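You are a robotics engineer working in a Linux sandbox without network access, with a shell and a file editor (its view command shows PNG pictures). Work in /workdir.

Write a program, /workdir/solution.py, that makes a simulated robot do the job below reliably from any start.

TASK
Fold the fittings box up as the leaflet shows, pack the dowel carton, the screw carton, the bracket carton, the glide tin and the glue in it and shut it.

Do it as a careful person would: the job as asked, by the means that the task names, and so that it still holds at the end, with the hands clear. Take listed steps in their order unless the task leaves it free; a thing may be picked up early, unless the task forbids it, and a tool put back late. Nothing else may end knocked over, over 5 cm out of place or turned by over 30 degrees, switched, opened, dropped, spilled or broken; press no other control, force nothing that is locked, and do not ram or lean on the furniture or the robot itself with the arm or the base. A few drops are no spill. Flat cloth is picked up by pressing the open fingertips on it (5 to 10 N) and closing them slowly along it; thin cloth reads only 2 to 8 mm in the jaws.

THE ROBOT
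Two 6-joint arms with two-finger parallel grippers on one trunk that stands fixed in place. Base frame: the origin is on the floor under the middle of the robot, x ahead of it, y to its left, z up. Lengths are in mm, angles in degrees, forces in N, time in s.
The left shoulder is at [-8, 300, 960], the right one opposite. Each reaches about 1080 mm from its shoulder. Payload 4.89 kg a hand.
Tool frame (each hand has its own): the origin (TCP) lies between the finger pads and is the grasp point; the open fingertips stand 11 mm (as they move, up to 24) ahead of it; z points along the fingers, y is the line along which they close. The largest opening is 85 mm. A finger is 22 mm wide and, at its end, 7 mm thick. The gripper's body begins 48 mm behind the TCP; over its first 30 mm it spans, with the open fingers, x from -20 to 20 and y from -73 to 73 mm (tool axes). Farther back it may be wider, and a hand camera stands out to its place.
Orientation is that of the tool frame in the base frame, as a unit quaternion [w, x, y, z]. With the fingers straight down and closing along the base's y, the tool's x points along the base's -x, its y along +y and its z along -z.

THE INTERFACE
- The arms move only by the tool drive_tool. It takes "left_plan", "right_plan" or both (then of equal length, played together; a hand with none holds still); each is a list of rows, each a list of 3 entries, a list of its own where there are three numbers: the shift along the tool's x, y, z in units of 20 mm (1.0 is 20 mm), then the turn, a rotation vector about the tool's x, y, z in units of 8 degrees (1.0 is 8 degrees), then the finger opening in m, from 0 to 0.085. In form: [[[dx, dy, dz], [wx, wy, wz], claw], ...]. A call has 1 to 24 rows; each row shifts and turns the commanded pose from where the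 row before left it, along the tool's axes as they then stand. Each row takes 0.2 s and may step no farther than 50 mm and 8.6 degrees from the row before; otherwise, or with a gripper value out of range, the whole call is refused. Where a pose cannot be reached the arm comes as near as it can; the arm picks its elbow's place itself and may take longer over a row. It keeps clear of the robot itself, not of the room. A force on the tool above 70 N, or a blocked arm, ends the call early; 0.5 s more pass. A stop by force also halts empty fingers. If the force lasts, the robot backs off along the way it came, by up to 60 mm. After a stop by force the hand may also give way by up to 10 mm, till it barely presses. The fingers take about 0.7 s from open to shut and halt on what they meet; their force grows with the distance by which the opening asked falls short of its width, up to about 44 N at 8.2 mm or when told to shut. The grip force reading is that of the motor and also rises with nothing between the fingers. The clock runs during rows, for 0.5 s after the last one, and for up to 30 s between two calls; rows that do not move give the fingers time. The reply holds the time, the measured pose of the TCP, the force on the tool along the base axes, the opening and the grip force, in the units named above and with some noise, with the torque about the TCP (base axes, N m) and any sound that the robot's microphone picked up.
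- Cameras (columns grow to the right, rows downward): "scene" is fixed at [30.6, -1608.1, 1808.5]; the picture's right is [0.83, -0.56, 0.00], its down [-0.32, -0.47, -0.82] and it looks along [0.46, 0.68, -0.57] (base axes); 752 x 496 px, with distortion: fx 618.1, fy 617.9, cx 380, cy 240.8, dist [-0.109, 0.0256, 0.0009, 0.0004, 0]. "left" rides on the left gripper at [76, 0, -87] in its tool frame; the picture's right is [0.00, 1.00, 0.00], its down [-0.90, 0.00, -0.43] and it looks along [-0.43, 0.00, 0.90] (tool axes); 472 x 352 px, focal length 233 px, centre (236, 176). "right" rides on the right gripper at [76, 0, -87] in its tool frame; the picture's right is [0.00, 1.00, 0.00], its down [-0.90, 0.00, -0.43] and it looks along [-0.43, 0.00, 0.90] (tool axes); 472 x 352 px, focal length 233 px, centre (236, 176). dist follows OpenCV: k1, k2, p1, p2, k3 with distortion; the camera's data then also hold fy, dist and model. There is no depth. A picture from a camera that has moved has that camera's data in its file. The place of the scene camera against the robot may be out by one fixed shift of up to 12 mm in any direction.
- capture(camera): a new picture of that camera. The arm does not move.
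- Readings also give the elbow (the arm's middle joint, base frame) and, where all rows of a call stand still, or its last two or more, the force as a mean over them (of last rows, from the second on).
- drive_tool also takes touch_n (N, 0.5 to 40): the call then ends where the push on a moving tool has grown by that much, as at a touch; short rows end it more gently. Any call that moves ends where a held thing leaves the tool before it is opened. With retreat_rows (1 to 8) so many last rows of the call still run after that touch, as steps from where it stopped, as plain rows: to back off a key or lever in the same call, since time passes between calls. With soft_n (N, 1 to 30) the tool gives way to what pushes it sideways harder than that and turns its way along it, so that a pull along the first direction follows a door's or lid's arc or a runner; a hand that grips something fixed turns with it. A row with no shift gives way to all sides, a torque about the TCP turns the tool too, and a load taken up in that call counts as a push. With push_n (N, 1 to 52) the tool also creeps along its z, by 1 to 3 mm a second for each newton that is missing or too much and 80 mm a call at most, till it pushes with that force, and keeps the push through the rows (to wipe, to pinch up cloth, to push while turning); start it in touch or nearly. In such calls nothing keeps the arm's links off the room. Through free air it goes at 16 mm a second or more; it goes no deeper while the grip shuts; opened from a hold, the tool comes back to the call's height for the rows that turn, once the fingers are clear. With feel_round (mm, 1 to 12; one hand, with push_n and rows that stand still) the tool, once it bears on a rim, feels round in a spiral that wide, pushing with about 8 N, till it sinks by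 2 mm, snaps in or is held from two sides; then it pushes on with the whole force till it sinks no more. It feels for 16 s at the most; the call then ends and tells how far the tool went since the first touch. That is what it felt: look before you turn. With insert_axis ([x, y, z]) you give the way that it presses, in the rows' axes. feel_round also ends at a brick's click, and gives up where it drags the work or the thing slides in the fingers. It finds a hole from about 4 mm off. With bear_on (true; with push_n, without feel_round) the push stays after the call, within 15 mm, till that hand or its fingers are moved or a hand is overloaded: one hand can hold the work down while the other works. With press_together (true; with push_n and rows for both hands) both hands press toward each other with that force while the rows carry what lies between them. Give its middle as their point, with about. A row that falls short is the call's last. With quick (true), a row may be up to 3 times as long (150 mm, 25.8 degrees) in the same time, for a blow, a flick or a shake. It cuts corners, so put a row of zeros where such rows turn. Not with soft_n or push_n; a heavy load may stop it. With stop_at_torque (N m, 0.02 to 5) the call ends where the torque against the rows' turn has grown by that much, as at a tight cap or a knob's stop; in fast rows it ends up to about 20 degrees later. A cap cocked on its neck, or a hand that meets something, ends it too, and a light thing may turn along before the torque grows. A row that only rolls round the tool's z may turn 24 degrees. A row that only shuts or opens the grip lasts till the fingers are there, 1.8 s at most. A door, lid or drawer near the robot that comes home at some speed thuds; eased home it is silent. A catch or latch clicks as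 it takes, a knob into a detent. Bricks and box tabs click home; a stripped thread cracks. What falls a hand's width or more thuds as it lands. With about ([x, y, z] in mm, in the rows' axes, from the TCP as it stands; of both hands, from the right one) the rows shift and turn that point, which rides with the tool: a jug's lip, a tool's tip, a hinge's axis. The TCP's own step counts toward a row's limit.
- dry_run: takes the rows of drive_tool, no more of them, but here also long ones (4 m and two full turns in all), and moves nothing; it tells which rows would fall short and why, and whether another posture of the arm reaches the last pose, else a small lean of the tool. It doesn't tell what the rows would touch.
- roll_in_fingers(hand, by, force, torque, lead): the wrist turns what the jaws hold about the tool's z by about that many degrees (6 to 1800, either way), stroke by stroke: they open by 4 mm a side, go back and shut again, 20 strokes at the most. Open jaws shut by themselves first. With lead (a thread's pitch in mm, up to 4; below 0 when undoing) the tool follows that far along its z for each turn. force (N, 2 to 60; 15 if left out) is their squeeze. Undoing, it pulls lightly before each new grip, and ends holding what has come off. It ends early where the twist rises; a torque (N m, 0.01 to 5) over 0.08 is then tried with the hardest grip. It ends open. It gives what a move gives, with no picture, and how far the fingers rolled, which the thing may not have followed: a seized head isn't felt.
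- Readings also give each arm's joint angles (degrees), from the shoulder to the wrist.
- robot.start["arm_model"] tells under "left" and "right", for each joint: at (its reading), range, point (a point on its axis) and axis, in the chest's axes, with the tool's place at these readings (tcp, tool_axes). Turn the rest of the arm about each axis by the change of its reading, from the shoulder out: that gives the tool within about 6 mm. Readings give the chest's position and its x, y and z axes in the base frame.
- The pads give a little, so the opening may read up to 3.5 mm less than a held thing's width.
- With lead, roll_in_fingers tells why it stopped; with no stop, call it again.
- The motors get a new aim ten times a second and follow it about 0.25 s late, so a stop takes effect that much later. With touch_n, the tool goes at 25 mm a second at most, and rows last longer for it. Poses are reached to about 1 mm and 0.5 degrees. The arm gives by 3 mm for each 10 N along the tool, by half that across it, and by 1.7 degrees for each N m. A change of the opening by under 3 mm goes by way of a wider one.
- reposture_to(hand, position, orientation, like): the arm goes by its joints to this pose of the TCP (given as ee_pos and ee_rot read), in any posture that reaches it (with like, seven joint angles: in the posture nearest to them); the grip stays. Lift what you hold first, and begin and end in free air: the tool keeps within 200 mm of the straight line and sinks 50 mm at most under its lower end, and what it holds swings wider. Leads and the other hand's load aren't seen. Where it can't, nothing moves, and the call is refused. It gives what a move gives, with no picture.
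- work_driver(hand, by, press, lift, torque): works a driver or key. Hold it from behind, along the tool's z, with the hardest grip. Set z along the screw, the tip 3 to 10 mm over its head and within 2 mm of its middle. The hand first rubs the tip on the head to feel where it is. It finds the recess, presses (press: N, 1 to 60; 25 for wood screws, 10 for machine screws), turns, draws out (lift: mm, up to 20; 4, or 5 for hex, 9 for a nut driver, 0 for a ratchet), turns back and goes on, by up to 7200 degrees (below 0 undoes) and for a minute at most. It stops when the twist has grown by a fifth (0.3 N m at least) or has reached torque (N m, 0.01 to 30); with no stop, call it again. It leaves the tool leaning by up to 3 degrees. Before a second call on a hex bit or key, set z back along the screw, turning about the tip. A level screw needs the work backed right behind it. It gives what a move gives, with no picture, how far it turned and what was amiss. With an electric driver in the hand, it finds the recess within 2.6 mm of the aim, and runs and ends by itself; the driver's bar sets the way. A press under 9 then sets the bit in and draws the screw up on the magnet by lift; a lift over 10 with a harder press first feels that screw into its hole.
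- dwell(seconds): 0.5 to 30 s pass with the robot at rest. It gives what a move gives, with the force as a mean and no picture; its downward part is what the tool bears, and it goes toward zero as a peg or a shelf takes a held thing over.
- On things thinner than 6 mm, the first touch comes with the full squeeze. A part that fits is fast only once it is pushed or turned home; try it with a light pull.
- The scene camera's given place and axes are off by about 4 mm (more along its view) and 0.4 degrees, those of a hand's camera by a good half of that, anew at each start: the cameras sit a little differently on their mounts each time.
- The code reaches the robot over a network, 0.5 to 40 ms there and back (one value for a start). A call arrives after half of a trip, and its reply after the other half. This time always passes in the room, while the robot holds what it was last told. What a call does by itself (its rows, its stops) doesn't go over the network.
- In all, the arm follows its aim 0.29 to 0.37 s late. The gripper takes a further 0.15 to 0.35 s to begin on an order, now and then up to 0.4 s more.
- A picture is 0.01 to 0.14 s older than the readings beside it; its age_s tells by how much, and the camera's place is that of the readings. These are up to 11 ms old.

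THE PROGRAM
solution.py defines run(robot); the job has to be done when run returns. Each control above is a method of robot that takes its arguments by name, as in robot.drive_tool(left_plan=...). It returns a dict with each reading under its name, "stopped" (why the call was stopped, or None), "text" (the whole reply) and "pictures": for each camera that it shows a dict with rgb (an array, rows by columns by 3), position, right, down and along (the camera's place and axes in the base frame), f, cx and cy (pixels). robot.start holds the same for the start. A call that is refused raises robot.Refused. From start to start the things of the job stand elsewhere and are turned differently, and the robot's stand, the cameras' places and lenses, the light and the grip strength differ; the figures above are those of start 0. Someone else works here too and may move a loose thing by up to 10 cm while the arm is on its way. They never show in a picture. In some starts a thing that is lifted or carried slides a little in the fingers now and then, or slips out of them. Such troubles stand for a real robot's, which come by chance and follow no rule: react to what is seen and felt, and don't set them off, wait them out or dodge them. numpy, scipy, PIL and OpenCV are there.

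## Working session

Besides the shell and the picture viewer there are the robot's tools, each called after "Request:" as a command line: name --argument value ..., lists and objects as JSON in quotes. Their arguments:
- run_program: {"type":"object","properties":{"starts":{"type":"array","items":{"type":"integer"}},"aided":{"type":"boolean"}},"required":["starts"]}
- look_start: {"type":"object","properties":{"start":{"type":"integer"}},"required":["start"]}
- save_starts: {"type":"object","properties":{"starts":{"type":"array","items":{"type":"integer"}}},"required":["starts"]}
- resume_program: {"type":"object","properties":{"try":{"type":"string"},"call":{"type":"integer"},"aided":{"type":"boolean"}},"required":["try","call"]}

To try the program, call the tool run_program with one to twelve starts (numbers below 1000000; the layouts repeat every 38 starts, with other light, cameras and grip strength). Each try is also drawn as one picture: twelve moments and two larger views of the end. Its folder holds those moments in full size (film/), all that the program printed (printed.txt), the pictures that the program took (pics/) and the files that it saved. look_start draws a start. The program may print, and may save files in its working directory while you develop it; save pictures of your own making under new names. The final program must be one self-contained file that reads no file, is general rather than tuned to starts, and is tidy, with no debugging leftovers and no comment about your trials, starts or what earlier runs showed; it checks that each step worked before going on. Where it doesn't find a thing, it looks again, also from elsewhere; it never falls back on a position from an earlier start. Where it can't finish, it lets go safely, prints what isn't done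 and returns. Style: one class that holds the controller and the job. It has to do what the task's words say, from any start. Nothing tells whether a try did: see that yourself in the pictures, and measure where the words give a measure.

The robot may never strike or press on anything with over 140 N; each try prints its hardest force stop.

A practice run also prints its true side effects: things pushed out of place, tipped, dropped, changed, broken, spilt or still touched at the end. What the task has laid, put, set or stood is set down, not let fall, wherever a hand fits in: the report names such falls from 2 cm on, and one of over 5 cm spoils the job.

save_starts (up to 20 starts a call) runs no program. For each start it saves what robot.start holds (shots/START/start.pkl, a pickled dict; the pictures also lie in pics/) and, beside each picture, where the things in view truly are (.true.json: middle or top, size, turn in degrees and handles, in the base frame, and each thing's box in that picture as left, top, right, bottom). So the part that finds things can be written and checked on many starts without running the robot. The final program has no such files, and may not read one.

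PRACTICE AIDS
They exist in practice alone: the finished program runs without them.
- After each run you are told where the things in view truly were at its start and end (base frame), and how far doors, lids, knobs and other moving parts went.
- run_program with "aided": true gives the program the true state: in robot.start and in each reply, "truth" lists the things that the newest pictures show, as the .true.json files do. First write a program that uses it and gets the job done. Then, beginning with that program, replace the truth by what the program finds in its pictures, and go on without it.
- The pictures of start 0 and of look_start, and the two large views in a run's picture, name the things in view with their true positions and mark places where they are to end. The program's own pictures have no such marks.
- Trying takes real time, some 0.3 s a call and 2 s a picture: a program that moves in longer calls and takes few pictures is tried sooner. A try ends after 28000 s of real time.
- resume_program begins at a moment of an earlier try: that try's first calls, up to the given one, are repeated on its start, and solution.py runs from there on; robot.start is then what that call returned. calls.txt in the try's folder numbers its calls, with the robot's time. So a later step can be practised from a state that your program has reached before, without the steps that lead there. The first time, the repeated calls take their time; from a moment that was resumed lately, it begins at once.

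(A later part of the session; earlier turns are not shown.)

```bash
            return self.inspect('right', 0, 215, 260)

        def work(name):
            if name == 'flap':
                self.raise_panel(name, (-20, 314.5), (20, 314.5), 42, lean(EY, 0, EY), 170, 8)
            else:
                x = 97.2 * name[1]
                self.raise_panel(name, (x, 240), (x, 270), 42, lean(-EY, 10, EX), 115, 0)

        self.make_way('right', 330)
        self.place_tray((self.work_pose()[0], -70, 180), look)
        self.fold_panels('flap and wings', {'flap': 101, ('wing', -1): 57, ('wing', 1): 57}, 'left',
                         (0, 200, 22, 45), work, look)

    def raise_back_wall(self):
        """Take the lid by a wing, crease it and the back wall, and leave both leaning back."""
        def swung(wall, lid, opening=0, out=0, up=0):
            return self.at(on_lid((97.2 + out, 235, 15 + up), wall, lid), lean(EY, wall + lid - 48, -EY), opening)

        self.travel('right', swung(0, 0, 50, 8, 70), 140)
        self.move('right', [swung(0, 0, 50, 8), swung(0, 0, 30)] + [swung(0, 0)] * 4)
        if not 1.2 < self.width('right') < 6:
            self.move('right', [swung(0, 0, 50, 8)] * 3 + [swung(0, 0, 50, 8, 70)])
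            return False
        self.move('right', [swung(0, lid) for lid in range(0, 61, 5)]
                  + [swung(wall, 60 - wall * 5 / 9) for wall in range(0, 91, 6)])
        self.wait(4)
        self.move('right', [swung(wall, 22) for wall in (80, 70, 60, 50, 45)])
        self.move('right', [swung(45, 22, 44, 8)] * 3 + [swung(45, 22, 44, 8, 60)])
        self.trace('right', [(60, 150, 300)], lean(EY, 0, -EY), 44)
        return True

    def fold_back(self):
        for attempt in range(3):
            self.hold_down('left', -30, -30, 24, 30)
            for s in (1, -1) * (attempt == 0):
                self.bend_ear('right', ('back ear', s), lean(-EY, 12, EX), 89, 50, 160, 2)
                self.angles['back ear', s] = 88
            raised = self.raise_back_wall()
            self.rest('right', 300 if raised else 135)
            self.lift_off('left')
            if raised:
                self.angles.update({'back wall': 39, 'lid': 24})
            views = self.inspect('left', 0, -30, 320, 6)
            if raised and self.measure_angle(views, 'back wall') > 20:
                return
        raise Trouble('the back wall could not be raised')

    def turn_tray(self):
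        """Turn the box so that its lid is toward the robot and out of the items' way."""
        def look():
            self.rest('left', 260)
            self.inspect('right', -20, -10, 300, 6)
            self.rest('right', 300)

        self.place_tray((max(725, self.edge + 110), -70, 90), look)

    # ---------------------------------------------------------------- shutting

    def behind_lid(self, wall, lid, x, up=135, gap=0):
        """The right hand's target with one finger behind the lid and one round a wing at x."""
        slope = max(140, wall + lid)
        along, inner = np.array([0, cos(slope), sin(slope)]), np.array([0, -sin(slope), cos(slope)])
        pointing, opening = inner * cos(20) + EX * sin(20), 85
        finger = on_lid((x + opening * cos(20), 141.5 + up, gap), wall, lid)
        return self.at(finger + (inner * sin(20) - EX * cos(20)) * opening / 2,
                       frame(pointing, np.cross(pointing, -along)), opening)

    def beside_wing(self, wall, lid, x):
        """The left hand's target with its shut fingers against the other wing at x."""
        slope = max(135, wall + lid)
        along, inner = np.array([0, cos(slope), sin(slope)]), np.array([0, -sin(slope), cos(slope)])
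        pointing = inner * cos(25) - EX * sin(25)
        return self.at(on_lid((x + 7.5 * cos(25), 271.5, 30), wall, lid), frame(pointing, np.cross(pointing, -along)))

    def tuck_wings(self):
        """Raise the lid, pinch its wings in and lead them down between the sides."""
        right, left = self.behind_lid, self.beside_wing
        wall, lid = self.angles['back wall'], self.angles['lid']
        behind = right(wall - 2, lid - 4, -130, 155, -22)
        self.travel('right', (placed((-220, 150, 230), self.box), *behind[1:]), 230)
        self.move('right', [(placed((-200, 255, 215), self.box),), behind])
        self.travel('left', left(88, 25, 190))
        self.move('right', [right(a, max(23, lid), -130, np.interp(a, (45, 80), (155, 138)))
                            for a in np.linspace(wall, 80, 8)], step=20)
        lid = max(26, lid)
        pinch = [(86, lid, x) for x in (160, 135, 125, 115, 105, 97, 97)]
        lower = [(87, angle, 97) for angle in np.linspace(lid + 4, 70, 9)]
        for stroke in (pinch, lower, [(87, 70, 110), (87, 70, 130)]):
            limit = 110 if stroke[0][1] == 70 else 130
            self.drive({'left': [left(*point) for point in stroke],
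                        'right': [right(a, b, -min(x, limit)) for a, b, x in stroke]})
        self.move('right', [right(87, 70, -110, gap=-gap) for gap in (5, 10, 20, 40)])
        self.trace('left', [(215, -35, 120)], self.box_axes().T @ self.aim['left'][1])
        self.rest('left', 200)

    def press_lid(self):
        """Press the lid home with one finger. True if it went down level with the walls."""
        axes = lean(-EY, 10, EY)
        self.travel('right', self.at((0, -21, 125), axes), 190)
        blocked = self.trace('right', [(0, y, z) for y, z in (
            (-23, 104), (-25, 98), (-28, 88), (-32, 70), (-35, 58), (-36, 50))], axes, touch_n=12)
        down = self.fingertip('right')[2] < 55
        if down and not blocked:
            self.wait(5)
        self.shift('right', 90 * UP)
        return down

    def shut(self):
        ajar = {'back wall': 85, 'lid': 73, ('wing', 1): 87, ('wing', -1): 87}
        for _ in range(3):
            self.inspect('right', -20, -10, 300, 6)
            self.tuck_wings()
            self.angles.update(ajar)
            views = self.inspect('right', -20, 0, 280)
            if self.measure_angle(views, 'lid') > 55:
                break
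            self.angles.update({'back wall': 45, 'lid': 35, ('wing', 1): 57, ('wing', -1): 57})
        else:
            raise Trouble('the wings would not go into the box')
        for _ in range(3):
            down = self.press_lid()
            self.angles.update({'back wall': 90, 'lid': 90, 'flap': 95} if down else ajar)
            views = self.inspect('right', -130, -20, 150)
            if down and self.measure_angle(views, 'lid') > 84:
                return
        raise Trouble('the lid would not stay shut')

    # ---------------------------------------------------------------- the job

    def let_go(self):
        """Set down what is held, open the fingers and take both hands away."""
        for hand in HANDS:
            try:
                self.aim[hand] = self.pose(hand)
                if hand == 'right' and self.holding is not None:
                    self.holding = None
                    self.shift(hand, UP * (TABLE + 15 - self.aim[hand][0][2]), touch_n=3)
                if self.width(hand) > 1:
                    self.grip(hand, min(85, self.width(hand) + 14))
                self.rest(hand, 280)
            except (Trouble, self.robot.Refused) as trouble:
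                print(f'The {hand} hand could not be taken away: {trouble}.')

    def steps(self):
        return [('find the box and the fittings', self.survey),
                ('put the fittings aside', self.clear_table),
                ('bring the blank before both hands', self.bring_blank),
                ('measure the blank', self.calibrate),
                ('raise the sides', self.fold_sides),
                ('turn the back ears in', self.fold_back_ears),
                ('turn the front ears in', self.fold_front_ears),
                ('raise and lock the front wall', self.fold_front),
                ('crease the flap and the wings', self.crease_lid),
                ('raise the back wall', self.fold_back),
                ('turn the box', self.turn_tray),
                ('pack the fittings', self.pack),
                ('shut the box', self.shut)]

    def run(self):
        steps = self.steps()
        try:
            while steps:
                steps[0][1]()
                steps.pop(0)
            print('The box is folded, packed and shut.')
        except (Trouble, self.robot.Refused) as trouble:
            print(f'Stopped: {trouble}.')
            print('Not done: ' + '; '.join(label for label, _ in steps) + '.')
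        self.let_go()


def run(robot):
    BoxPacker(robot).run()
E
cat > /workdir/devtail.py <<'E'


# ======== development harness (not part of the final program) ========
import pickle, sys, traceback, os, glob
np.set_printoptions(precision=1, suppress=True, linewidth=250)
SH={'right side':'Rs','left side':'Ls','right front ear':'Rfe','left front ear':'Lfe','right back ear':'Rbe','left back ear':'Lbe','front wall':'fw','wall top':'wt','inner wall':'iw','back wall':'bw','lid':'lid','lid flap':'flap','right lid wing':'Rw','left lid wing':'Lw'}
LOW={'drive','move','shift','grip','trace','travel','settle','wait','call','wrapped','<lambda>','<listcomp>','run','look','<genexpr>'}
class Spy:
    def __init__(s,robot):
        s.robot=robot; s.start=robot.start; s.Refused=robot.Refused; s.n=0; s.b=None; s.f=open('log.txt','w'); s.truth={}; s.pics=[]
    def say(s,*a): print(*a,file=s.f,flush=True)
    def __getattr__(s,name):
        def call(**kw):
            r=getattr(s.robot,name)(**kw); s.n+=1; b=s.b
            who=[f.name for f in traceback.extract_stack() if f.filename.endswith('solution.py') and f.name not in LOW][-2:]
            T={t['name']:t for t in r.get('truth',[])}; s.truth.update(T)
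            if name=='capture':
                c=kw['camera']; s.pics.append(dict(n=s.n,who=who,camera=c,pic=r['pictures'][c],claw=b.claw.get(c),truth=T,box=b.box,angles=dict(b.angles),err=b.mount_error[c].copy(),tc=b.table_colour.get(c)))
                s.say(s.n,'LOOK',c,*who); return r
            old=b.reading; b.reading=r; x=''
            for h in HANDS:
                if h+'_plan' in kw or name=='dwell':
                    if b.box is None: x+=f" {h[0].upper()} tcp{b.pose(h)[0]}"
                    else: x+=f" {h[0].upper()}{b.fingertip(h)} F{b.force(h)@b.box_axes()} w{b.width(h):.1f}"
            b.reading=old
            a=' '.join(f"{v}{T['fittings box '+k]['now']:.0f}" for k,v in SH.items() if 'fittings box '+k in T and abs(T['fittings box '+k]['now'])>1.5)
            t=T.get('fittings box'); st=(r['stopped'] or '')
            st='TOUCH' if 'as much as was asked' in st else st[:70]
            ex=[l.strip()[:150] for l in r['text'].split('\n') if 'heard' in l or 'out of reach' in l]
            s.say(s.n,f"{r['time']:.0f}s",'/'.join(who),x,'|',t and '%.0f %.0f %.0f'%(*t['centre'][:2],t['yaw']%360) or '',a,st,*ex)
            return r
        return call
def run(robot):
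    spy=Spy(robot); b=BoxPacker(spy); spy.b=b; first=0
    steps=b.steps()
    if robot.start['time']>1:
        st=pickle.load(open(RESUME,'rb')); first=st.pop('stage'); spy.n=st.pop('n'); b.__dict__.update(st)
        b.wait(.5); b.aim={h:b.pose(h) for h in HANDS}
    def hook(name,fmt):
        f=getattr(b,name)
        def wrapped(*a,**k):
            r=f(*a,**k); spy.say('   =',name,fmt(r,*a)); return r
        setattr(b,name,wrapped)
    def boxerr():
        t=spy.truth.get('fittings box')
        return f"{b.box}"+(f" err{np.r_[b.box[:2]-t['centre'][:2],wrap(b.box[2]-t['yaw'])]}" if t else '')
    def itemerr(r,v,n):
        if not r: return n+' none'
        t=spy.truth.get(n); m=r['pose'][:2]+level(r['pose'][2])[:2]*12.5*(n=='glue')
        return f"{n} {r['pose']} {r['size']} m{r['match']:.2f}"+(f" err{np.r_[m-t['centre'][:2],wrap(r['pose'][2]-t['yaw'],180)]}" if t else '')
    hook('locate',lambda r,*a:f'{r} '+boxerr()); hook('fit_box',lambda r,*a:f'n={r[2]} '+' '.join(f'{k}:{v:.0f}' for k,v in r[1].items() if abs(v-a[2][k])>2.5))
    hook('measure_angle',lambda r,v,n:f'{n} {r}'); hook('find_item',itemerr)
    hook('plan_pushes',lambda r,*a:[(np.round(p[0]),p[2],round(1/p[4]),L) for p,L in r]); hook('parking_spots',lambda r:np.array(r).tolist())
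    hook('map_table',lambda r,*a:(b.edge,b.table_ends))
    def stage(i,label,f):
        def go():
            pickle.dump({**{k:v for k,v in b.__dict__.items() if k not in('robot','reading','aim') and not callable(v)},'stage':i,'n':spy.n},open(f'state{i}.pkl','wb'))
            spy.say('=====',i,label,'call',spy.n); print(f"[{i}:{spy.n}@{b.reading['time']:.0f}s]",end=' ')
            if i>LAST: raise SystemExit
            f()
            if i==3: spy.say('   mount',b.mount_error,boxerr())
        return label,go
    b.steps=lambda:[stage(i,*s) for i,s in enumerate(steps)][first:]
    try: b.run()
    except SystemExit: pass
    except Exception: traceback.print_exc(file=sys.stdout)
    finally: pickle.dump(spy.pics,open('pics.pkl','wb'))
E
cat > /workdir/mk.sh <<'E'
#!/bin/bash
# mk.sh clean | mk.sh [last stage] [resume state]
cd /workdir; cat src/p[0-9]_*.py > solution.py
if [ "$1" != clean ]; then cat devtail.py >> solution.py; echo "LAST=${1:-99}; RESUME='$(ls /workdir/runs/$2 2>/dev/null | head -1)'" >> solution.py; fi
python3 -m py_compile solution.py && (python3 -m pyflakes solution.py 2>/dev/null; wc -l solution.py)
E
chmod +x /workdir/mk.sh; cd /workdir; python3 tv.py 2>&1 | cut -c1-170; ./mk.sh 3
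```

```text
0 edge 605.0 [-1125.    75.] search [-4.3 -0.7  1. ] fit [ 0.6 -2.4 -0.2] 557 cal [-0.8  0.1 -0. ] 1036 [ 0.1 -2.  -4.6 -0.3  0.3 -0.1] [0.5 0.6 0.1 0.3]
   single [[-0.8, 0.1, -0.0], [-1.2, 1.1, -0.1], [-0.7, 0.4, -0.1]]
Traceback (most recent call last):
  File "/workdir/tv.py", line 28, in <module>
    t0=time.time(); f=b.find_item(v,n); t=T[n]
                      ~~~~~~~~~~~^^^^^
  File "<string>", line 769, in find_item
  File "<string>", line 775, in in_tray
  File "<string>", line 310, in in_box
TypeError: 'NoneType' object is not subscriptable
1647 solution.py
```

```bash
cd /workdir && wc -l src/*.py solution.py && cat mk.sh && cat src/p0_head.py
```

```text
   291 src/p0_head.py
   150 src/p1_motion.py
   334 src/p2_vision.py
   120 src/p3_plan.py
   284 src/p4_items.py
   400 src/p5_fold.py
  1647 solution.py
  3226 total
#!/bin/bash
# mk.sh clean | mk.sh [last stage] [resume state]
cd /workdir; cat src/p[0-9]_*.py > solution.py
if [ "$1" != clean ]; then cat devtail.py >> solution.py; echo "LAST=${1:-99}; RESUME='$(ls /workdir/runs/$2 2>/dev/null | head -1)'" >> solution.py; fi
python3 -m py_compile solution.py && (python3 -m pyflakes solution.py 2>/dev/null; wc -l solution.py)
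"""Fold the fittings box, pack the five fittings into it and shut it.

Lengths are in mm and angles in degrees. Box axes: the origin lies on the table under the
middle of the floor panel, X runs along the hinge of the lid, Y toward the lid, Z up.
"""
import re

import cv2
import numpy as np
from scipy.optimize import least_squares
from scipy.spatial.transform import Rotation

HANDS = ('left', 'right')
EX, EY, UP = np.eye(3)
TABLE = 740.0
CARD = 3.0
ARM_FOOT = {'left': np.array([60.0, 420.0]), 'right': np.array([60.0, -420.0])}
FINGERS_DOWN = np.diag([-1.0, 1.0, -1.0])

# Colours as (log red/green, log blue/green), measured from the colour of the blue table top.
COLOURS = {'table': (0.0, 0.0), 'card': (0.38, -0.45), 'white': (0.21, -0.2),
           'blue': (-0.2, 0.24), 'green': (-0.2, -0.45), 'red': (1.1, -0.27),
           'orange': (0.95, -0.8), 'yellow': (0.42, -1.4)}

# Colour, size and place in the box (long side along X), in the order of packing.
ITEMS = {'bracket carton': ('red', (50, 44, 28), (58, 42)),
         'dowel carton': ('green', (66, 44, 26), (47, -36)),
         'glide tin': ('yellow', (43, 43, 22), (2, 42)),
         'screw carton': ('blue', (58, 40, 24), (-57, 42)),
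         'glue': ('orange', (55, 34, 20), (-42, -36))}
NOZZLE = 25

# The map of the table: its corner, the side of a cell and the number of cells along x and y.
MAP_CORNER, CELL, MAP_SHAPE = np.array([400.0, -1400.0]), 5.0, (170, 350)
MAP_CELLS = np.dstack([*(MAP_CORNER[:, None, None] + np.indices(MAP_SHAPE) * CELL),
                       np.full(MAP_SHAPE, TABLE)])

# How the flat blank slides: its centre of friction and the radius over which that is spread.
BLANK_MIDDLE, BLANK_SPREAD = 70j, 165.0
BLANK_RIM = np.array([s * x + 1j * y for s in (1, -1) for x, y in (
    (96, -198), (139, -147), (150, -126), (151, -60), (151, 0), (151, 60), (150, 126), (139, 147),
    (139, 194), (139, 243), (139, 292), (80, 357), (27, 357))])


def mirrored(half):
    return half + [(-x, y) for x, y in half[::-1]]


def box_panels():
    """For each panel: its parent, a point on its crease, the crease's axis, its outline."""
    panels = {
        'floor': (None, (0, 0), (1, 0), mirrored([(101.5, -91.5), (101.5, 91.5)])),
        'front wall': ('floor', (0, -91.5), (-1, 0), mirrored([(101.5, -141.5), (101.5, -91.5)])),
        'wall top': ('front wall', (0, -141.5), (-1, 0), mirrored([(98.5, -148.3), (98.5, -141.5)])),
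        'inner wall': ('wall top', (0, -148.3), (-1, 0), mirrored([(96, -196.5), (98.5, -148.3)])),
        'back wall': ('floor', (0, 91.5), (1, 0), mirrored([(101.5, 91.5), (101.5, 141.5)])),
        'lid': ('back wall', (0, 141.5), (1, 0), mirrored([(97.5, 141.5), (97.5, 314.5)])),
        'flap': ('lid', (0, 314.5), (1, 0), mirrored([(92, 314.5), (80, 356.5)]))}
    ear = [(103.8, 88.2), (149, 88.2), (149, 126), (139, 146.7), (103.8, 146.7)]
    wing = [(97.2, 148.5), (109, 152.5), (123, 165), (139, 193.5), (139, 292), (97.2, 307)]
    for s in (1, -1):
        panels['side', s] = ('floor', (101.5 * s, 0), (0, -s), [
            (101.5 * s, -88.2), (151.4 * s, -88.2), (151.4 * s, 88.2), (101.5 * s, 88.2)])
        panels['front ear', s] = (('side', s), (0, -88.2), (-1, 0), [(s * x, -y) for x, y in ear])
        panels['back ear', s] = (('side', s), (0, 88.2), (1, 0), [(s * x, y) for x, y in ear])
        panels['wing', s] = ('lid', (97.2 * s, 0), (0, -s), [(s * x, y) for x, y in wing])
        panels['tab', s] = ('inner wall', (0, -196.5), (-1, 0), [
            (38 * s, -196.5), (73 * s, -196.5), (72 * s, -199.7), (39 * s, -199.7)])
    return panels


PANELS = box_panels()


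def sin(angle):
    return np.sin(np.radians(angle))


def cos(angle):
    return np.cos(np.radians(angle))


def wrap(angle, period=360):
    return (angle + period / 2) % period - period / 2


def unit(v):
    return np.asarray(v, float) / np.linalg.norm(v)


def bearing(v):
    return np.degrees(np.arctan2(v[1], v[0]))


def level(angle):
    return np.array([cos(angle), sin(angle), 0.0])


def spin(vector):
    """The matrix of a rotation vector in degrees."""
    return cv2.Rodrigues(np.radians(np.asarray(vector, float)))[0]


def frame(z, y):
    """Tool axes with this z, and with y as near to the given one as it can be."""
    z = unit(z)
    y = unit(np.asarray(y, float) - z * (z @ y))
    return np.column_stack([np.cross(y, z), y, z])


def lean(toward, angle, x):
    """Tool axes that point down and by an angle toward a side, with x near the given one."""
    z = np.asarray(toward, float) * sin(angle) - UP * cos(angle)
    return frame(z, np.cross(z, x))


def split_turn(axes):
    """Tool axes as a lean (a level rotation vector) and a heading, in one vector."""
    side = np.cross(-UP, axes[:, 2])
    size = np.linalg.norm(side)
    swing = side / max(size, 1e-12) * np.degrees(np.arctan2(size, -axes[2, 2]))
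    return np.array([swing[0], swing[1], bearing(-spin(-swing) @ axes[:, 0])])


def join_turn(turn):
    return spin([turn[0], turn[1], 0]) @ spin(UP * turn[2]) @ FINGERS_DOWN


def tip_length(opening):
    """How far the fingertips stand ahead of the TCP."""
    return np.sqrt(57.5 ** 2 - (opening / 2 - 5.7) ** 2) - 33


def spare_reach(hand, position, pointing):
    """How much farther out the arm could hold a tool that points this way."""
    out = position[:2] - ARM_FOOT[hand]
    return (913 + 250 * pointing[:2] @ unit(out) - 130 * (1 + pointing[2])
            - (position[2] - TABLE) ** 2 / 1830 - np.linalg.norm(out))


def pitched(heading, pitch):
    """Tool axes with the camera behind, seen along a heading, and the fingers leaning ahead."""
    return lean(level(heading), pitch, -level(heading))


def placed(points, pose):
    """Points of a thing at pose (x, y, yaw) on the table, in the base frame."""
    return np.asarray(points, float) @ spin(UP * pose[2]).T + [pose[0], pose[1], TABLE]


def panel_frames(angles):
    """The turn and shift of every panel from where it lies in the flat blank."""
    frames = {None: (np.eye(3), np.zeros(3))}
    for name, (parent, point, axis, _) in PANELS.items():
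        turn, shift = frames[parent]
        own, point = spin(np.r_[axis, 0] * angles.get(name, 0)), np.r_[point, CARD / 2]
        frames[name] = turn @ own, shift + turn @ (point - own @ point)
    return frames


def on_lid(point, wall, lid):
    turn, shift = panel_frames({'back wall': wall, 'lid': lid})['lid']
    return turn @ point + shift


def prism(outline, height):
    return np.array([(x, y, z) for z in (0, height) for x, y in outline], float)


def along_outline(outline, spacing):
    """Points along the edges of an outline, and the direction of the edge at each."""
    points, ways = [], []
    for a, b in zip(np.array(outline, float), np.roll(outline, -1, 0)):
        count = int(round(np.linalg.norm(b - a) / spacing))
        points += [a + (b - a) * (k + 0.5) / count for k in range(count)]
        ways += [unit(b - a)] * count
    return np.array(points), np.array(ways)


def sample(image, pixels):
    """Values of an image between its pixels; zero outside it."""
    pixels = np.asarray(pixels, np.float32)
    grid = pixels.reshape(len(pixels), -1, 2)
    return cv2.remap(image, grid, None, cv2.INTER_LINEAR).reshape(pixels.shape[:-1])


def paint(image, pixels):
    """Fill the convex hull of some points."""
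    points = np.clip(pixels * 16, -3e5, 3e5).round().astype(np.int32)
    cv2.fillConvexPoly(image, cv2.convexHull(points), 1, shift=4)


def distance_from(cells):
    return CELL * np.minimum(cv2.distanceTransform((~cells).astype(np.uint8), cv2.DIST_L2, 5), 200)


def project(view, points):
    seen = (np.asarray(points, float) - view['eye']) @ view['axes']
    flat = seen[..., :2] / np.maximum(seen[..., 2:], 5)
    square = np.minimum((flat ** 2).sum(-1, keepdims=True), 1)
    k1, k2 = view['radial']
    return flat * (1 + k1 * square + k2 * square ** 2) * view['f'] + view['centre']


def backproject(view, pixel, height):
    """The point at a height over the table that a pixel shows."""
    flat = (np.asarray(pixel) - view['centre']) / view['f']
    ray = view['axes'] @ np.r_[flat / (1 + view['radial'][0] * flat @ flat), 1]
    return view['eye'] + ray * (TABLE + height - view['eye'][2]) / min(ray[2], -1e-3)


def longest_run(flags):
    """The first and last index of the longest unbroken row of true flags."""
    steps = np.flatnonzero(np.diff(np.r_[0, flags, 0])).reshape(-1, 2)
    return max(steps, key=np.ptp, default=np.array([0, 1])) - (0, 1)


def climb(score, start, steps, rounds=4):
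    """A local maximum of score, found with steps that are halved in each round."""
    best, top, steps = np.array(start, float), score(start), np.diag(np.array(steps, float))
    for _ in range(rounds):
        gained = True
        while gained:
            gained = False
            for step in np.vstack([steps, -steps]):
                value = score(best + step)
                if value > top:
                    best, top, gained = best + step, value, True
        steps /= 2
    return best, top


def edge_pushes():
    """Ways to push the flat blank with two fingertips, as complex numbers in box axes.

    Each has the point between the fingers, the way into the edge, the opening, the centre
    about which the blank then turns, and the turn in radians for each millimetre.
    """
    edges = [(356.5j, -1j, 85, (-48, -24, 0, 24, 48), (-14, -7, 0, 7, 14)),
             (52 + 356.5j, -1j, 40, (0,), (-14, -7))]
    for s in (1, -1):
        edges += [(151.4 * s, -s, 85, (-56, 0, 56), (-14, 0, 14)),
                  (139 * s + 243j, -s, 64, (0,), (-14, 0, 14))]
    pushes = []
    for middle, inward, opening, offsets, slants in edges:
        for offset in offsets:
            for slant in slants:
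                force = inward * np.exp(1j * np.radians(slant))
                arm = middle + 1j * inward * offset - BLANK_MIDDLE
                rate = (np.conj(arm) * force).imag / BLANK_SPREAD ** 2 + 1e-7
                pushes.append((middle + 0.55j * inward * offset, inward, opening,
                               BLANK_MIDDLE + 1j * force / rate, rate))
    return pushes


def pushed(pose, centre, turn):
    """The pose of the blank after it has turned about a centre given in its own axes."""
    shift = np.exp(1j * np.radians(pose[..., 2])) * centre * (1 - np.exp(1j * turn))
    return pose + np.stack(np.broadcast_arrays(shift.real, shift.imag, np.degrees(turn)), -1)


def flat_points(pose, points):
    """Where complex points of the blank lie, for any number of poses."""
    points = pose[..., :1] + 1j * pose[..., 1:2] + np.exp(1j * np.radians(pose[..., 2:])) * points
    return np.stack([points.real, points.imag], -1)


class Trouble(Exception):
    """A step did not work."""


class Slipped(Trouble):
    """A carried item has left the fingers."""


class BoxPacker:
    """The controller of both arms, what the cameras tell, and the job."""

    def __init__(self, robot):
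        self.robot = robot
        self.reading = dict(robot.start)
        self.aim = {hand: self.pose(hand) for hand in HANDS}
        self.claw = {hand: min(85.0, self.width(hand)) for hand in HANDS}
        self.table_colour = {}
        self.mount_error = {camera: np.zeros(6) for camera in (*HANDS, 'scene')}
        self.box = None
        self.angles = {}
        self.items = {}
        self.packed = []
        self.holding = None
        self.edge = self.table_ends = self.leaflet_gap = self.table_gap = None
```

```bash
cd /workdir && cat src/p1_motion.py
```

```text
    # ---------------------------------------------------------------- readings and axes

    def pose(self, hand):
        w, x, y, z = self.reading[hand + '_ee_rot']
        return (np.array(self.reading[hand + '_ee_pos'], float),
                Rotation.from_quat([x, y, z, w]).as_matrix())

    def width(self, hand):
        return self.reading[hand + '_grip_width']

    def force(self, hand):
        return np.array(self.reading[hand + '_wrist_force'])

    def box_axes(self):
        return spin(UP * self.box[2])

    def in_box(self, point):
        return (point - np.r_[self.box[:2], TABLE]) @ self.box_axes()

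    def fingertip(self, hand):
        """The point between the fingertips, in box axes."""
        position, axes = self.pose(hand)
        return self.in_box(position + axes[:, 2] * tip_length(self.width(hand)))

    def at(self, point, axes, opening=0):
        """The target that puts the fingertips at a point; point and tool axes in box axes."""
        axes = self.box_axes() @ axes
        return placed(point, self.box) - axes[:, 2] * tip_length(opening), axes, opening

    # ---------------------------------------------------------------- moving

    def fill_in(self, ways, step, turn):
        """Cut the hands' ways into rows of poses. The wrist never rolls through its back."""
        traces = {hand: [] for hand in ways}
        last = {hand: (*self.aim[hand], self.claw[hand]) for hand in ways}
        for targets in zip(*ways.values()):
            legs, count = {}, 1
            for hand, target in zip(ways, targets):
                target = [old if new is None else new for new, old in zip((*target, None, None, None), last[hand])]
                begin, end = (np.r_[pose[0], split_turn(pose[1])] for pose in (last[hand], target))
                count = max(count, np.linalg.norm(end[:3] - begin[:3]) / step,
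                            np.linalg.norm(end[3:] - begin[3:]) / turn)
                legs[hand], last[hand] = (begin, end), target
            for hand, (begin, end) in legs.items():
                traces[hand] += [(row[:3], join_turn(row[3:]), last[hand][2])
                                 for row in np.linspace(begin, end, int(np.ceil(count - 1e-6)) + 1)[1:]]
        return traces

    def drive(self, ways, step=44, turn=8, **options):
        """Lead hands through targets (position, axes, opening). True if a touch ended it."""
        while any(ways.values()):
            traces, plans = self.fill_in(ways, step, turn), {}
            for hand, trace in traces.items():
                plans[hand + '_plan'] = []
                for position, axes, opening in trace[:24]:
                    old_position, old_axes = self.aim[hand]
                    twist = np.degrees(Rotation.from_matrix(old_axes.T @ axes).as_rotvec())
                    plans[hand + '_plan'].append([((position - old_position) @ old_axes / 20).tolist(),
                                                  (twist / 8).tolist(), float(opening) / 1000])
                    self.aim[hand], self.claw[hand] = (position, axes), opening
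            self.reading = self.robot.drive_tool(**plans, **options)
            stopped, done = self.reading['stopped'] or '', 24
            short = 'out of reach' in self.reading['text']
            if stopped or short:
                self.aim.update({hand: self.pose(hand) for hand in ways})
            if 'held thing left' in stopped:
                self.check_hold()
                done = int(re.search(r'row (\d+)', stopped).group(1)) - 1
            elif 'as much as was asked' in stopped:
                return True
            elif stopped or short:
                raise Trouble(stopped.split(';')[0] or 'a pose was out of reach')
            ways = {hand: trace[done:] for hand, trace in traces.items()}
        return False

    def check_hold(self):
        """Make sure that a carried item is still between the fingers."""
        if self.holding is not None:
            self.wait(1)
            if abs(self.width('right') - self.holding) > 6:
                self.holding = None
                raise Slipped('it slipped out of the fingers')

    def move(self, hand, way, **options):
        return self.drive({hand: way}, **options)

    def shift(self, hand, by, **options):
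        return self.move(hand, [(self.aim[hand][0] + by,)], **options)

    def grip(self, hand, opening):
        self.move(hand, [(None, None, opening)] * 3)

    def trace(self, hand, points, axes, opening=0, **options):
        """Lead the fingertips through points, in box axes."""
        return self.move(hand, [self.at(point, axes, opening) for point in points], **options)

    def settle(self, hand, target):
        """Go to a target and take out the arm's small error there."""
        self.move(hand, [target])
        for _ in range(3):
            if np.linalg.norm(self.pose(hand)[0] - target[0]) < 0.4:
                break
            self.aim[hand] = self.pose(hand)
            self.move(hand, [target])

    def travel(self, hand, target, height=135):
        """Go to a target by rising to a height over the table, going across and coming down."""
        start, goal = self.aim[hand][0], target[0]
        self.move(hand, [(np.r_[start[:2], max(start[2], TABLE + height)],),
                         (np.r_[goal[:2], max(goal[2], TABLE + height)], *target[1:]), target])

    def rest(self, hand, height=135):
        """Take a hand out of the other one's way."""
        position = (570, 230, 1030) if hand == 'left' else (620, -620, 1030)
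        self.travel(hand, (np.array(position, float), FINGERS_DOWN), height)

    def wait(self, seconds):
        self.reading = self.robot.dwell(seconds=seconds)

    def hold_down(self, hand, x, y, slant, force):
        """Pin the card to the table with shut fingers that lean away from their own arm."""
        toward = EY if hand == 'left' else -EY
        axes = lean(toward, slant, -toward)
        self.travel(hand, self.at((x, y, 60), axes))
        self.settle(hand, self.at((x, y, 9 + 11 * sin(slant)), axes))
        if not self.shift(hand, -12 * UP, touch_n=3):
            raise Trouble('the card was not under the fingers')
        self.bear_down(hand, force)

    def bear_down(self, hand, force):
        """Keep pressing straight down, with no sideways push left that would drag the card."""
        options = dict(push_n=force, bear_on=True, insert_axis=(-UP @ self.aim[hand][1]).tolist())
        self.move(hand, [()] * 5, **options)
        sideways = self.force(hand) * (1, 1, 0)
        if np.linalg.norm(sideways) > 4:
            self.move(hand, [(self.aim[hand][0] + sideways / 3.2,)] * 4, **options)

    def lift_off(self, hand):
        self.shift(hand, 110 * UP)
        self.aim[hand] = self.pose(hand)

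    def skim(self, hand, target):
        """Bring fingertips from a target 5 mm over the table to just clear of it."""
        self.settle(hand, target)
        touched = self.shift(hand, -6.5 * UP, touch_n=2)
        sunk = target[0][2] - self.pose(hand)[0][2]
        if touched and sunk < 2.7:
            raise Trouble('the fingers came down on the card instead of beside it')
        self.shift(hand, UP * (0.2 if touched else sunk - 4.3))
```

```bash
cd /workdir && cat src/p2_vision.py
```

```text
    # ---------------------------------------------------------------- pictures

    def look(self, camera):
        picture = self.robot.capture(camera=camera)['pictures'][camera]
        return self.read_picture(camera, picture, self.claw.get(camera))

    def read_picture(self, camera, picture, opening):
        """A view: the camera's geometry and, pixel by pixel, which colour it shows."""
        rgb = cv2.GaussianBlur(picture['rgb'].astype(np.float32), (0, 0), 0.6) + 4
        log = np.log(rgb)
        chroma = log[..., ::2] - log[..., 1:2]
        clear = rgb.max(2) > 24
        if opening is not None:
            row, column = np.indices(clear.shape)
            aside = np.abs(column - picture['cx']) - 1.85 * opening / 2
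            below = row - (196 + opening / 7)
            clear &= (row < 335) & ((below < 0) | (aside < -12 - below / 8) |
                                    (aside > np.maximum(40 + below / 2, 2 * below - 2)))
        table, light = self.colour_of_table(camera, chroma[clear], log[..., 1][clear])
        chroma -= table
        distance = np.array([np.hypot(chroma[..., 0] - a, chroma[..., 1] - b)
                             for a, b in COLOURS.values()])
        nearest = distance.argmin(0)
        view = {name: ((nearest == k) & clear).astype(np.float32) for k, name in enumerate(COLOURS)}
        view['white'] *= log[..., 1] > light + 0.15
        view.update(camera=camera, clear=clear.astype(np.float32), light=log[..., 1] - light,
                    warmth=(rgb[..., 0] / np.exp(table[0]) - rgb[..., 2] / np.exp(table[1])),
                    f=np.array([picture['f'], picture.get('fy', picture['f'])]),
                    centre=np.array([picture['cx'], picture['cy']]),
                    radial=picture.get('dist', (0, 0))[:2],
                    given=(np.array(picture['position'], float), np.column_stack(
                        [picture['right'], picture['down'], picture['along']])))
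        view.update(self.mounted(view, self.mount_error[camera]))
        return view

    def colour_of_table(self, camera, chroma, light):
        """The colour and brightness of the table top, the bluest large surface in view."""
        if camera not in self.table_colour:
            counts, reds, blues = np.histogram2d(*chroma.T, bins=100, range=[(-1.5, 1.5)] * 2)
            counts = cv2.GaussianBlur(counts, (0, 0), 1)
            peaks = np.argwhere((counts == cv2.dilate(counts, np.ones((5, 5))))
                                & (counts > 0.06 * counts.max()))
            red, blue = max(peaks, key=lambda peak: peak[1] - peak[0])
            self.table_colour[camera] = np.array([reds[red], blues[blue]]) + 0.015
        colour = self.table_colour[camera]
        for _ in range(3):
            near = np.linalg.norm(chroma - colour, axis=1) < 0.08
            if near.sum() < 500:
                return colour, np.median(light) - 0.25
            colour = chroma[near].mean(0)
        return colour, np.median(light[near])

    @staticmethod
    def mounted(view, error):
        """The place and axes of a view's camera with a shift and a turn on its mount."""
        eye, axes = view['given']
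        return {'eye': eye + axes @ error[:3], 'axes': axes @ spin(error[3:]), 'f': view['f'],
                'centre': view['centre'], 'radial': view['radial']}

    # ---------------------------------------------------------------- the table

    def map_table(self, views):
        """Find the table's edges and how far each spot on it is from them and the leaflet."""
        blue, card, white = (sum(sample(view[colour], project(view, MAP_CELLS)) for view in views)
                             for colour in ('table', 'card', 'white'))
        blue = cv2.morphologyEx((blue > 0.5).astype(np.uint8), cv2.MORPH_OPEN, np.ones((5, 5)))
        rows = longest_run(blue.sum(1) > 25)
        columns = longest_run((blue | (card > 0.5))[rows[0]:rows[0] + 60].sum(0) > 30)
        if np.ptp(rows) < 60 or np.ptp(columns) < 180:
            raise Trouble('the table is not in view')
        self.edge = MAP_CORNER[0] + CELL * rows[0]
        self.table_ends = MAP_CORNER[1] + CELL * columns
        top = np.zeros(MAP_SHAPE, np.uint8)
        top[rows[0]:-1, columns[0]:columns[-1] + 1] = 1
        white = ((white > 0.5) & (top > 0) & (blue == 0)
                 & (MAP_CELLS[..., 0] > self.edge + 300)).astype(np.uint8)
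        white = cv2.morphologyEx(white, cv2.MORPH_CLOSE, np.ones((3, 3)))
        _, labels, sizes, _ = cv2.connectedComponentsWithStats(white)
        leaflet = (sizes[labels, cv2.CC_STAT_AREA] > 8000 / CELL ** 2) & (labels > 0)
        leaflet = np.maximum.accumulate(leaflet, axis=0)
        self.leaflet_gap = distance_from(leaflet) - distance_from(~leaflet)
        self.table_gap = distance_from(top == 0)

    @staticmethod
    def read_map(grid, points):
        index = ((np.asarray(points)[..., :2] - MAP_CORNER) / CELL).round().astype(int)
        index = np.clip(index, 0, np.array(MAP_SHAPE) - 1)
        return grid[index[..., 0], index[..., 1]]

    # ---------------------------------------------------------------- the box

    @staticmethod
    def silhouette(view, pose, angles, zoom=1):
        frames = panel_frames(angles)
        image = np.zeros(np.array(view['card'].shape) * zoom, np.uint8)
        for name, panel in PANELS.items():
            turn, shift = frames[name]
            corners = placed(prism(panel[3], CARD) @ turn.T + shift, pose)
            if ((corners - view['eye']) @ view['axes'][:, 2]).min() > 5:
                paint(image, (project(view, corners) + 0.5) * zoom - 0.5)
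        return image

    def overlap(self, views, pose, angles):
        """How many more card pixels than table pixels the box would cover."""
        return sum(float(((view['card'] - view['table'])
                          * self.silhouette(view, pose, angles)).sum()) for view in views)

    def search_blank(self, views):
        """The pose of the flat blank, wherever it lies, to a few millimetres."""
        card, seen = (sum(sample(view[layer], project(view, MAP_CELLS)) for view in views)
                      for layer in ('card', 'clear'))
        likeness = (2 * card - seen) / np.maximum(seen, 1) * (self.leaflet_gap > 0)
        found = []
        for yaw in range(0, 360, 3):
            shape = np.zeros((161, 161), np.uint8)
            for panel in PANELS.values():
                paint(shape, placed(prism(panel[3], 0), (0, 0, yaw))[:, 1::-1] / CELL + 80)
            score = cv2.filter2D(likeness, -1, (shape / shape.sum()).astype(np.float32),
                                 borderType=cv2.BORDER_CONSTANT)
            index = np.unravel_index(score.argmax(), score.shape)
            found.append((score.max(), *MAP_CELLS[index][:2], yaw))
        score, *pose = max(found)
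        return np.array(pose) if score > 0.6 else None

    def outline_matches(self, view, pose, angles, reach):
        """Points of the box's outline, and where card gives way to table near each of them."""
        frames, zoom = panel_frames(angles), 3
        covered = self.silhouette(view, pose, angles, zoom).astype(np.float32)
        offsets = np.arange(-reach - 4, reach + 4.1, 0.5)
        matches = []
        for name, panel in PANELS.items():
            points, ways = along_outline(panel[3], 7)
            points = np.vstack([np.c_[points, np.full(len(points), z)] for z in (0, 0, CARD, CARD)])
            ways = np.vstack([np.c_[ways, np.zeros(len(ways))] * s for s in (1, -1, 1, -1)])
            turn, shift = frames[name]
            pixels, ahead = (project(view, placed(p @ turn.T + shift, pose))
                             for p in (points, points + ways))
            length = np.linalg.norm(ahead - pixels, axis=1, keepdims=True)
            normals = (ahead - pixels)[:, ::-1] * [1, -1] / np.maximum(length, 1e-9)
            keep = (sample(view['clear'], pixels) > 0.9) & (length[:, 0] > 0.15)
            for out in (0.7, 3):
                keep &= sample(covered, (pixels + out * normals + 0.5) * zoom - 0.5) < 0.5
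            if not keep.any():
                continue
            points, pixels, normals = points[keep], pixels[keep], normals[keep]
            line = pixels[:, None] + offsets[:, None] * normals[:, None]
            warmth = sample(view['warmth'], line)
            drop = (warmth[:, 6:-10] - warmth[:, 10:-6]) * (
                (sample(view['card'], line)[:, 2:-14] > 0.5)
                & (sample(view['table'], line)[:, 15:-1] > 0.5))
            at = (drop / (1 + (offsets[8:-8] / reach) ** 2)).argmax(1)
            rows = np.flatnonzero(drop[np.arange(len(at)), at] > 3)
            window = at[rows, None] + np.arange(2, 15)
            slope = np.maximum(-np.diff(warmth[rows[:, None], window]), 0) ** 2
            offset = (slope * (offsets[window[:, :-1]] + 0.25)).sum(1) / slope.sum(1)
            matches.append((name, points[rows], normals[rows],
                            pixels[rows] + offset[:, None] * normals[rows]))
        return matches

    def fit_box(self, views, pose, angles, reaches=(10, 5, 3), slack=3.0, calibrate=False):
        """Fit the box's pose and raised panels, and if asked the cameras' mounts, to the views.

        Gives the pose, the angles and how many outline points agree with them.
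        """
        raised = [name for name, angle in angles.items() if angle]
        cameras = sorted({view['camera'] for view in views}) if calibrate else []
        first = np.r_[pose, [angles[name] for name in raised], np.zeros(6 * len(cameras))]
        spread = np.r_[12, 12, 5, np.full(len(raised), slack), ([3] * 3 + [0.3] * 3) * len(cameras)]

        def unpack(values):
            mounts = dict(zip(cameras, values[3 + len(raised):].reshape(-1, 6)))
            return values[:3], dict(zip(raised, values[3:])), [
                self.mounted(view, mounts.get(view['camera'], self.mount_error[view['camera']]))
                for view in views], mounts

        def misses(values):
            place, bends, optics, _ = unpack(values)
            frames, errors = panel_frames(bends), [np.zeros(0)]
            for lens, found in zip(optics, matches):
                if found:
                    points = np.vstack([p @ frames[n][0].T + frames[n][1] for n, p, _, _ in found])
                    normals, targets = (np.vstack([match[k] for match in found]) for k in (2, 3))
                    errors.append(((project(lens, placed(points, place)) - targets) * normals).sum(1))
            return np.concatenate(errors)

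        def costs(values):
            soft = reach / 4
            return np.r_[soft * np.arcsinh(misses(values) / soft), (values - first) / spread]

        values = first
        for reach in reaches:
            place, bends, optics, _ = unpack(values)
            matches = [self.outline_matches({**view, **lens}, place, bends, reach)
                       for view, lens in zip(views, optics)]
            values = least_squares(costs, values, x_scale=spread, max_nfev=12, ftol=1e-4).x
        place, bends, optics, mounts = unpack(values)
        self.mount_error.update(mounts)
        for view, lens in zip(views, optics):
            view.update(lens)
        return place, bends, int((np.abs(misses(values)) < 1.2).sum())

    def locate(self, views, slack=3.0):
        """Bring the box's pose up to date, wherever near by it has got to."""
        def score(pose):
            return (self.overlap(views, pose, self.angles)
                    - 12 * np.linalg.norm((pose - self.box) * (1, 1, 3)))

        rough, _ = climb(score, self.box, (32, 32, 10), 3)
        pose, _, agreeing = self.fit_box(views, rough, self.angles, slack=slack)
        if agreeing < 20:
            return False
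        self.box = pose
        return True

    def inspect(self, hand, x, y, height=300, slack=3.0):
        """Look down on a point of the box and locate it; again from another side if need be."""
        heading, views = -90 if hand == 'left' else 90, []
        for turn, more in ((0, 0), (-heading, 40)):
            position = placed((x, y, height + more), self.box)
            axes = pitched(heading + turn, 0)
            position[:2] -= unit(position[:2] - ARM_FOOT[hand]) * max(
                0, 10 - spare_reach(hand, position, axes[:, 2]))
            self.travel(hand, (position, axes, 0), height + more)
            views.append(self.look(hand))
            if self.locate(views, slack):
                return views
        raise Trouble('the box is not to be seen')

    def calibrate(self):
        """Learn how both hand cameras sit on their mounts from views of the flat blank."""
        views = []
        for hand, y, headings in (('right', 70, (90, 0, -90)), ('left', -20, (0, 90, -90))):
            for heading in headings:
                spot = placed((45 - 45 * (heading == 0), y, 210), self.box)
                self.travel(hand, (spot, pitched(heading, 0), 0))
                views.append(self.look(hand))
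            if hand == 'right':
                self.rest(hand)
        self.locate(views)
        self.box, _, agreeing = self.fit_box(views, self.box, {}, calibrate=True)
        if agreeing < 200:
            raise Trouble('the blank is not to be seen')

    def measure_angle(self, views, name):
        """The angle of a crease as the views show it; the expected one where they can't tell."""
        expected = self.angles[name]
        angles = expected + np.arange(-int(expected / 4), 6) * 4.0
        scores = [self.overlap(views, self.box, {**self.angles, name: angle})
                  - 1.5 * abs(angle - expected) for angle in angles]
        return angles[np.argmax(scores)]

    # ---------------------------------------------------------------- the fittings

    @staticmethod
    def item_parts(name, size):
        """The convex parts of an item that lies with this length, width and height."""
        length, width, height = size
        if name == 'glide tin':
            disc = [(cos(a), sin(a)) for a in range(0, 360, 20)]
            if width == length:
                return [prism(np.array(disc) * length / 2, height)]
            return [np.array([(x * length / 2, y, (z + 1) * height / 2)
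                              for x, z in disc for y in (-width / 2, width / 2)])]
        body = prism(mirrored([(length / 2, -width / 2), (length / 2, width / 2)]), height)
        if name != 'glue':
            return [body]
        middle = UP * height / 2
        body = np.vstack([body - np.sign(body - middle) * 4 * (1 - axis) for axis in np.eye(3)])
        return [body, np.array([middle + (length / 2 + x, r * cos(a), r * sin(a))
                                for x, r in ((0, 7), (NOZZLE, 2)) for a in range(0, 360, 60)])]

    def fit_item(self, view, name, spot, floor):
        """The pose and size of an item near a spot that best explain the view, or None."""
        colour, (length, width, height), _ = ITEMS[name]
        around = project(view, placed(prism(mirrored([(70, -70), (70, 70)]), 45), (*spot[:2], 0)))
        low = np.clip(around.min(0), 0, np.array(view['card'].shape[::-1]) - 8).astype(int)
        high = np.maximum(around.max(0).astype(int), low + 8)
        layers = {layer: view[layer][low[1]:high[1], low[0]:high[0]] for layer in (*COLOURS, 'clear')}
        own, square = layers[colour], np.ones((5, 5))
        inside = cv2.morphologyEx(own + layers['white'] * (name != 'glide tin'), cv2.MORPH_CLOSE, square)
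        outside = cv2.morphologyEx(layers['card'], cv2.MORPH_OPEN, square) + sum(
            layers[other] for other in COLOURS if other not in (colour, 'card', 'white'))
        likeness = cv2.GaussianBlur(inside - outside * (1 - inside), (0, 0), 1.2)
        likeness, own, clear = (cv2.resize(layer, None, fx=2, fy=2)
                                for layer in (likeness, own, layers['clear']))

        def cover(pose):
            image = np.zeros(own.shape, np.uint8)
            for part in parts:
                paint(image, (project(view, placed(part + UP * floor, pose)) - low) * 2 + 0.5)
            return image

        def score(pose):
            return cv2.sumElems(likeness * cover(pose))[0]

        fits = []
        for size, trust in (((length, width, height), 1.0), ((length, height, width), 0.92)):
            parts = self.item_parts(name, size)
            turns = range(0, 360 if name == 'glue' else 180 if size[0] != size[1] else 1, 30)
            rough = max((climb(score, (*spot[:2], yaw), (6, 6, 10), 1) for yaw in turns),
                        key=lambda fit: fit[1])
            pose, top = climb(score, rough[0], (3, 3, 5))
            image = cover(pose)
            area = max(image.sum(), 1)
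            whole = image[[0, -1]].sum() + image[:, [0, -1]].sum() == 0
            seen = whole and (clear * image).sum() > 0.85 * area and (own * image).sum() > 0.03 * area
            fits.append((top * trust, seen, {'pose': pose, 'size': size, 'floor': floor, 'match': top / area}))
        _, seen, fit = max(fits, key=lambda fit: fit[0])
        return fit if seen and fit['match'] > 0.55 else None

    def spots(self, view, colours):
        """Where on the table the view shows patches of these colours, the largest first."""
        found = []
        for colour in colours:
            patches = cv2.morphologyEx(view[colour].astype(np.uint8), cv2.MORPH_CLOSE, np.ones((5, 5)))
            _, _, stats, middles = cv2.connectedComponentsWithStats(patches)
            for pixels, middle in zip(stats[1:, cv2.CC_STAT_AREA], middles[1:]):
                spot = backproject(view, middle, 18)
                area = pixels * ((spot - view['eye']) @ view['axes'][:, 2] / view['f'][0]) ** 2
                if (pixels > 5 and 50 < area < 9000 and self.read_map(self.table_gap, spot) > 0
                        and self.read_map(self.leaflet_gap, spot) > -30):
                    found.append((area, spot))
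        return [spot for _, spot in sorted(found, key=lambda entry: -entry[0])]

    def find_item(self, view, name):
        """The item, if this view shows it from near by, on the table or in the box."""
        fits = [self.fit_item(view, name, spot, CARD * self.in_tray(spot))
                for spot in self.spots(view, [ITEMS[name][0]])[:3]
                if np.linalg.norm(spot - view['eye']) < 340]
        return max(filter(None, fits), key=lambda fit: fit['match'], default=None)

    def in_tray(self, point):
        return bool((np.abs(self.in_box(np.r_[point[:2], 0])[:2]) < (101, 91)).all())
```

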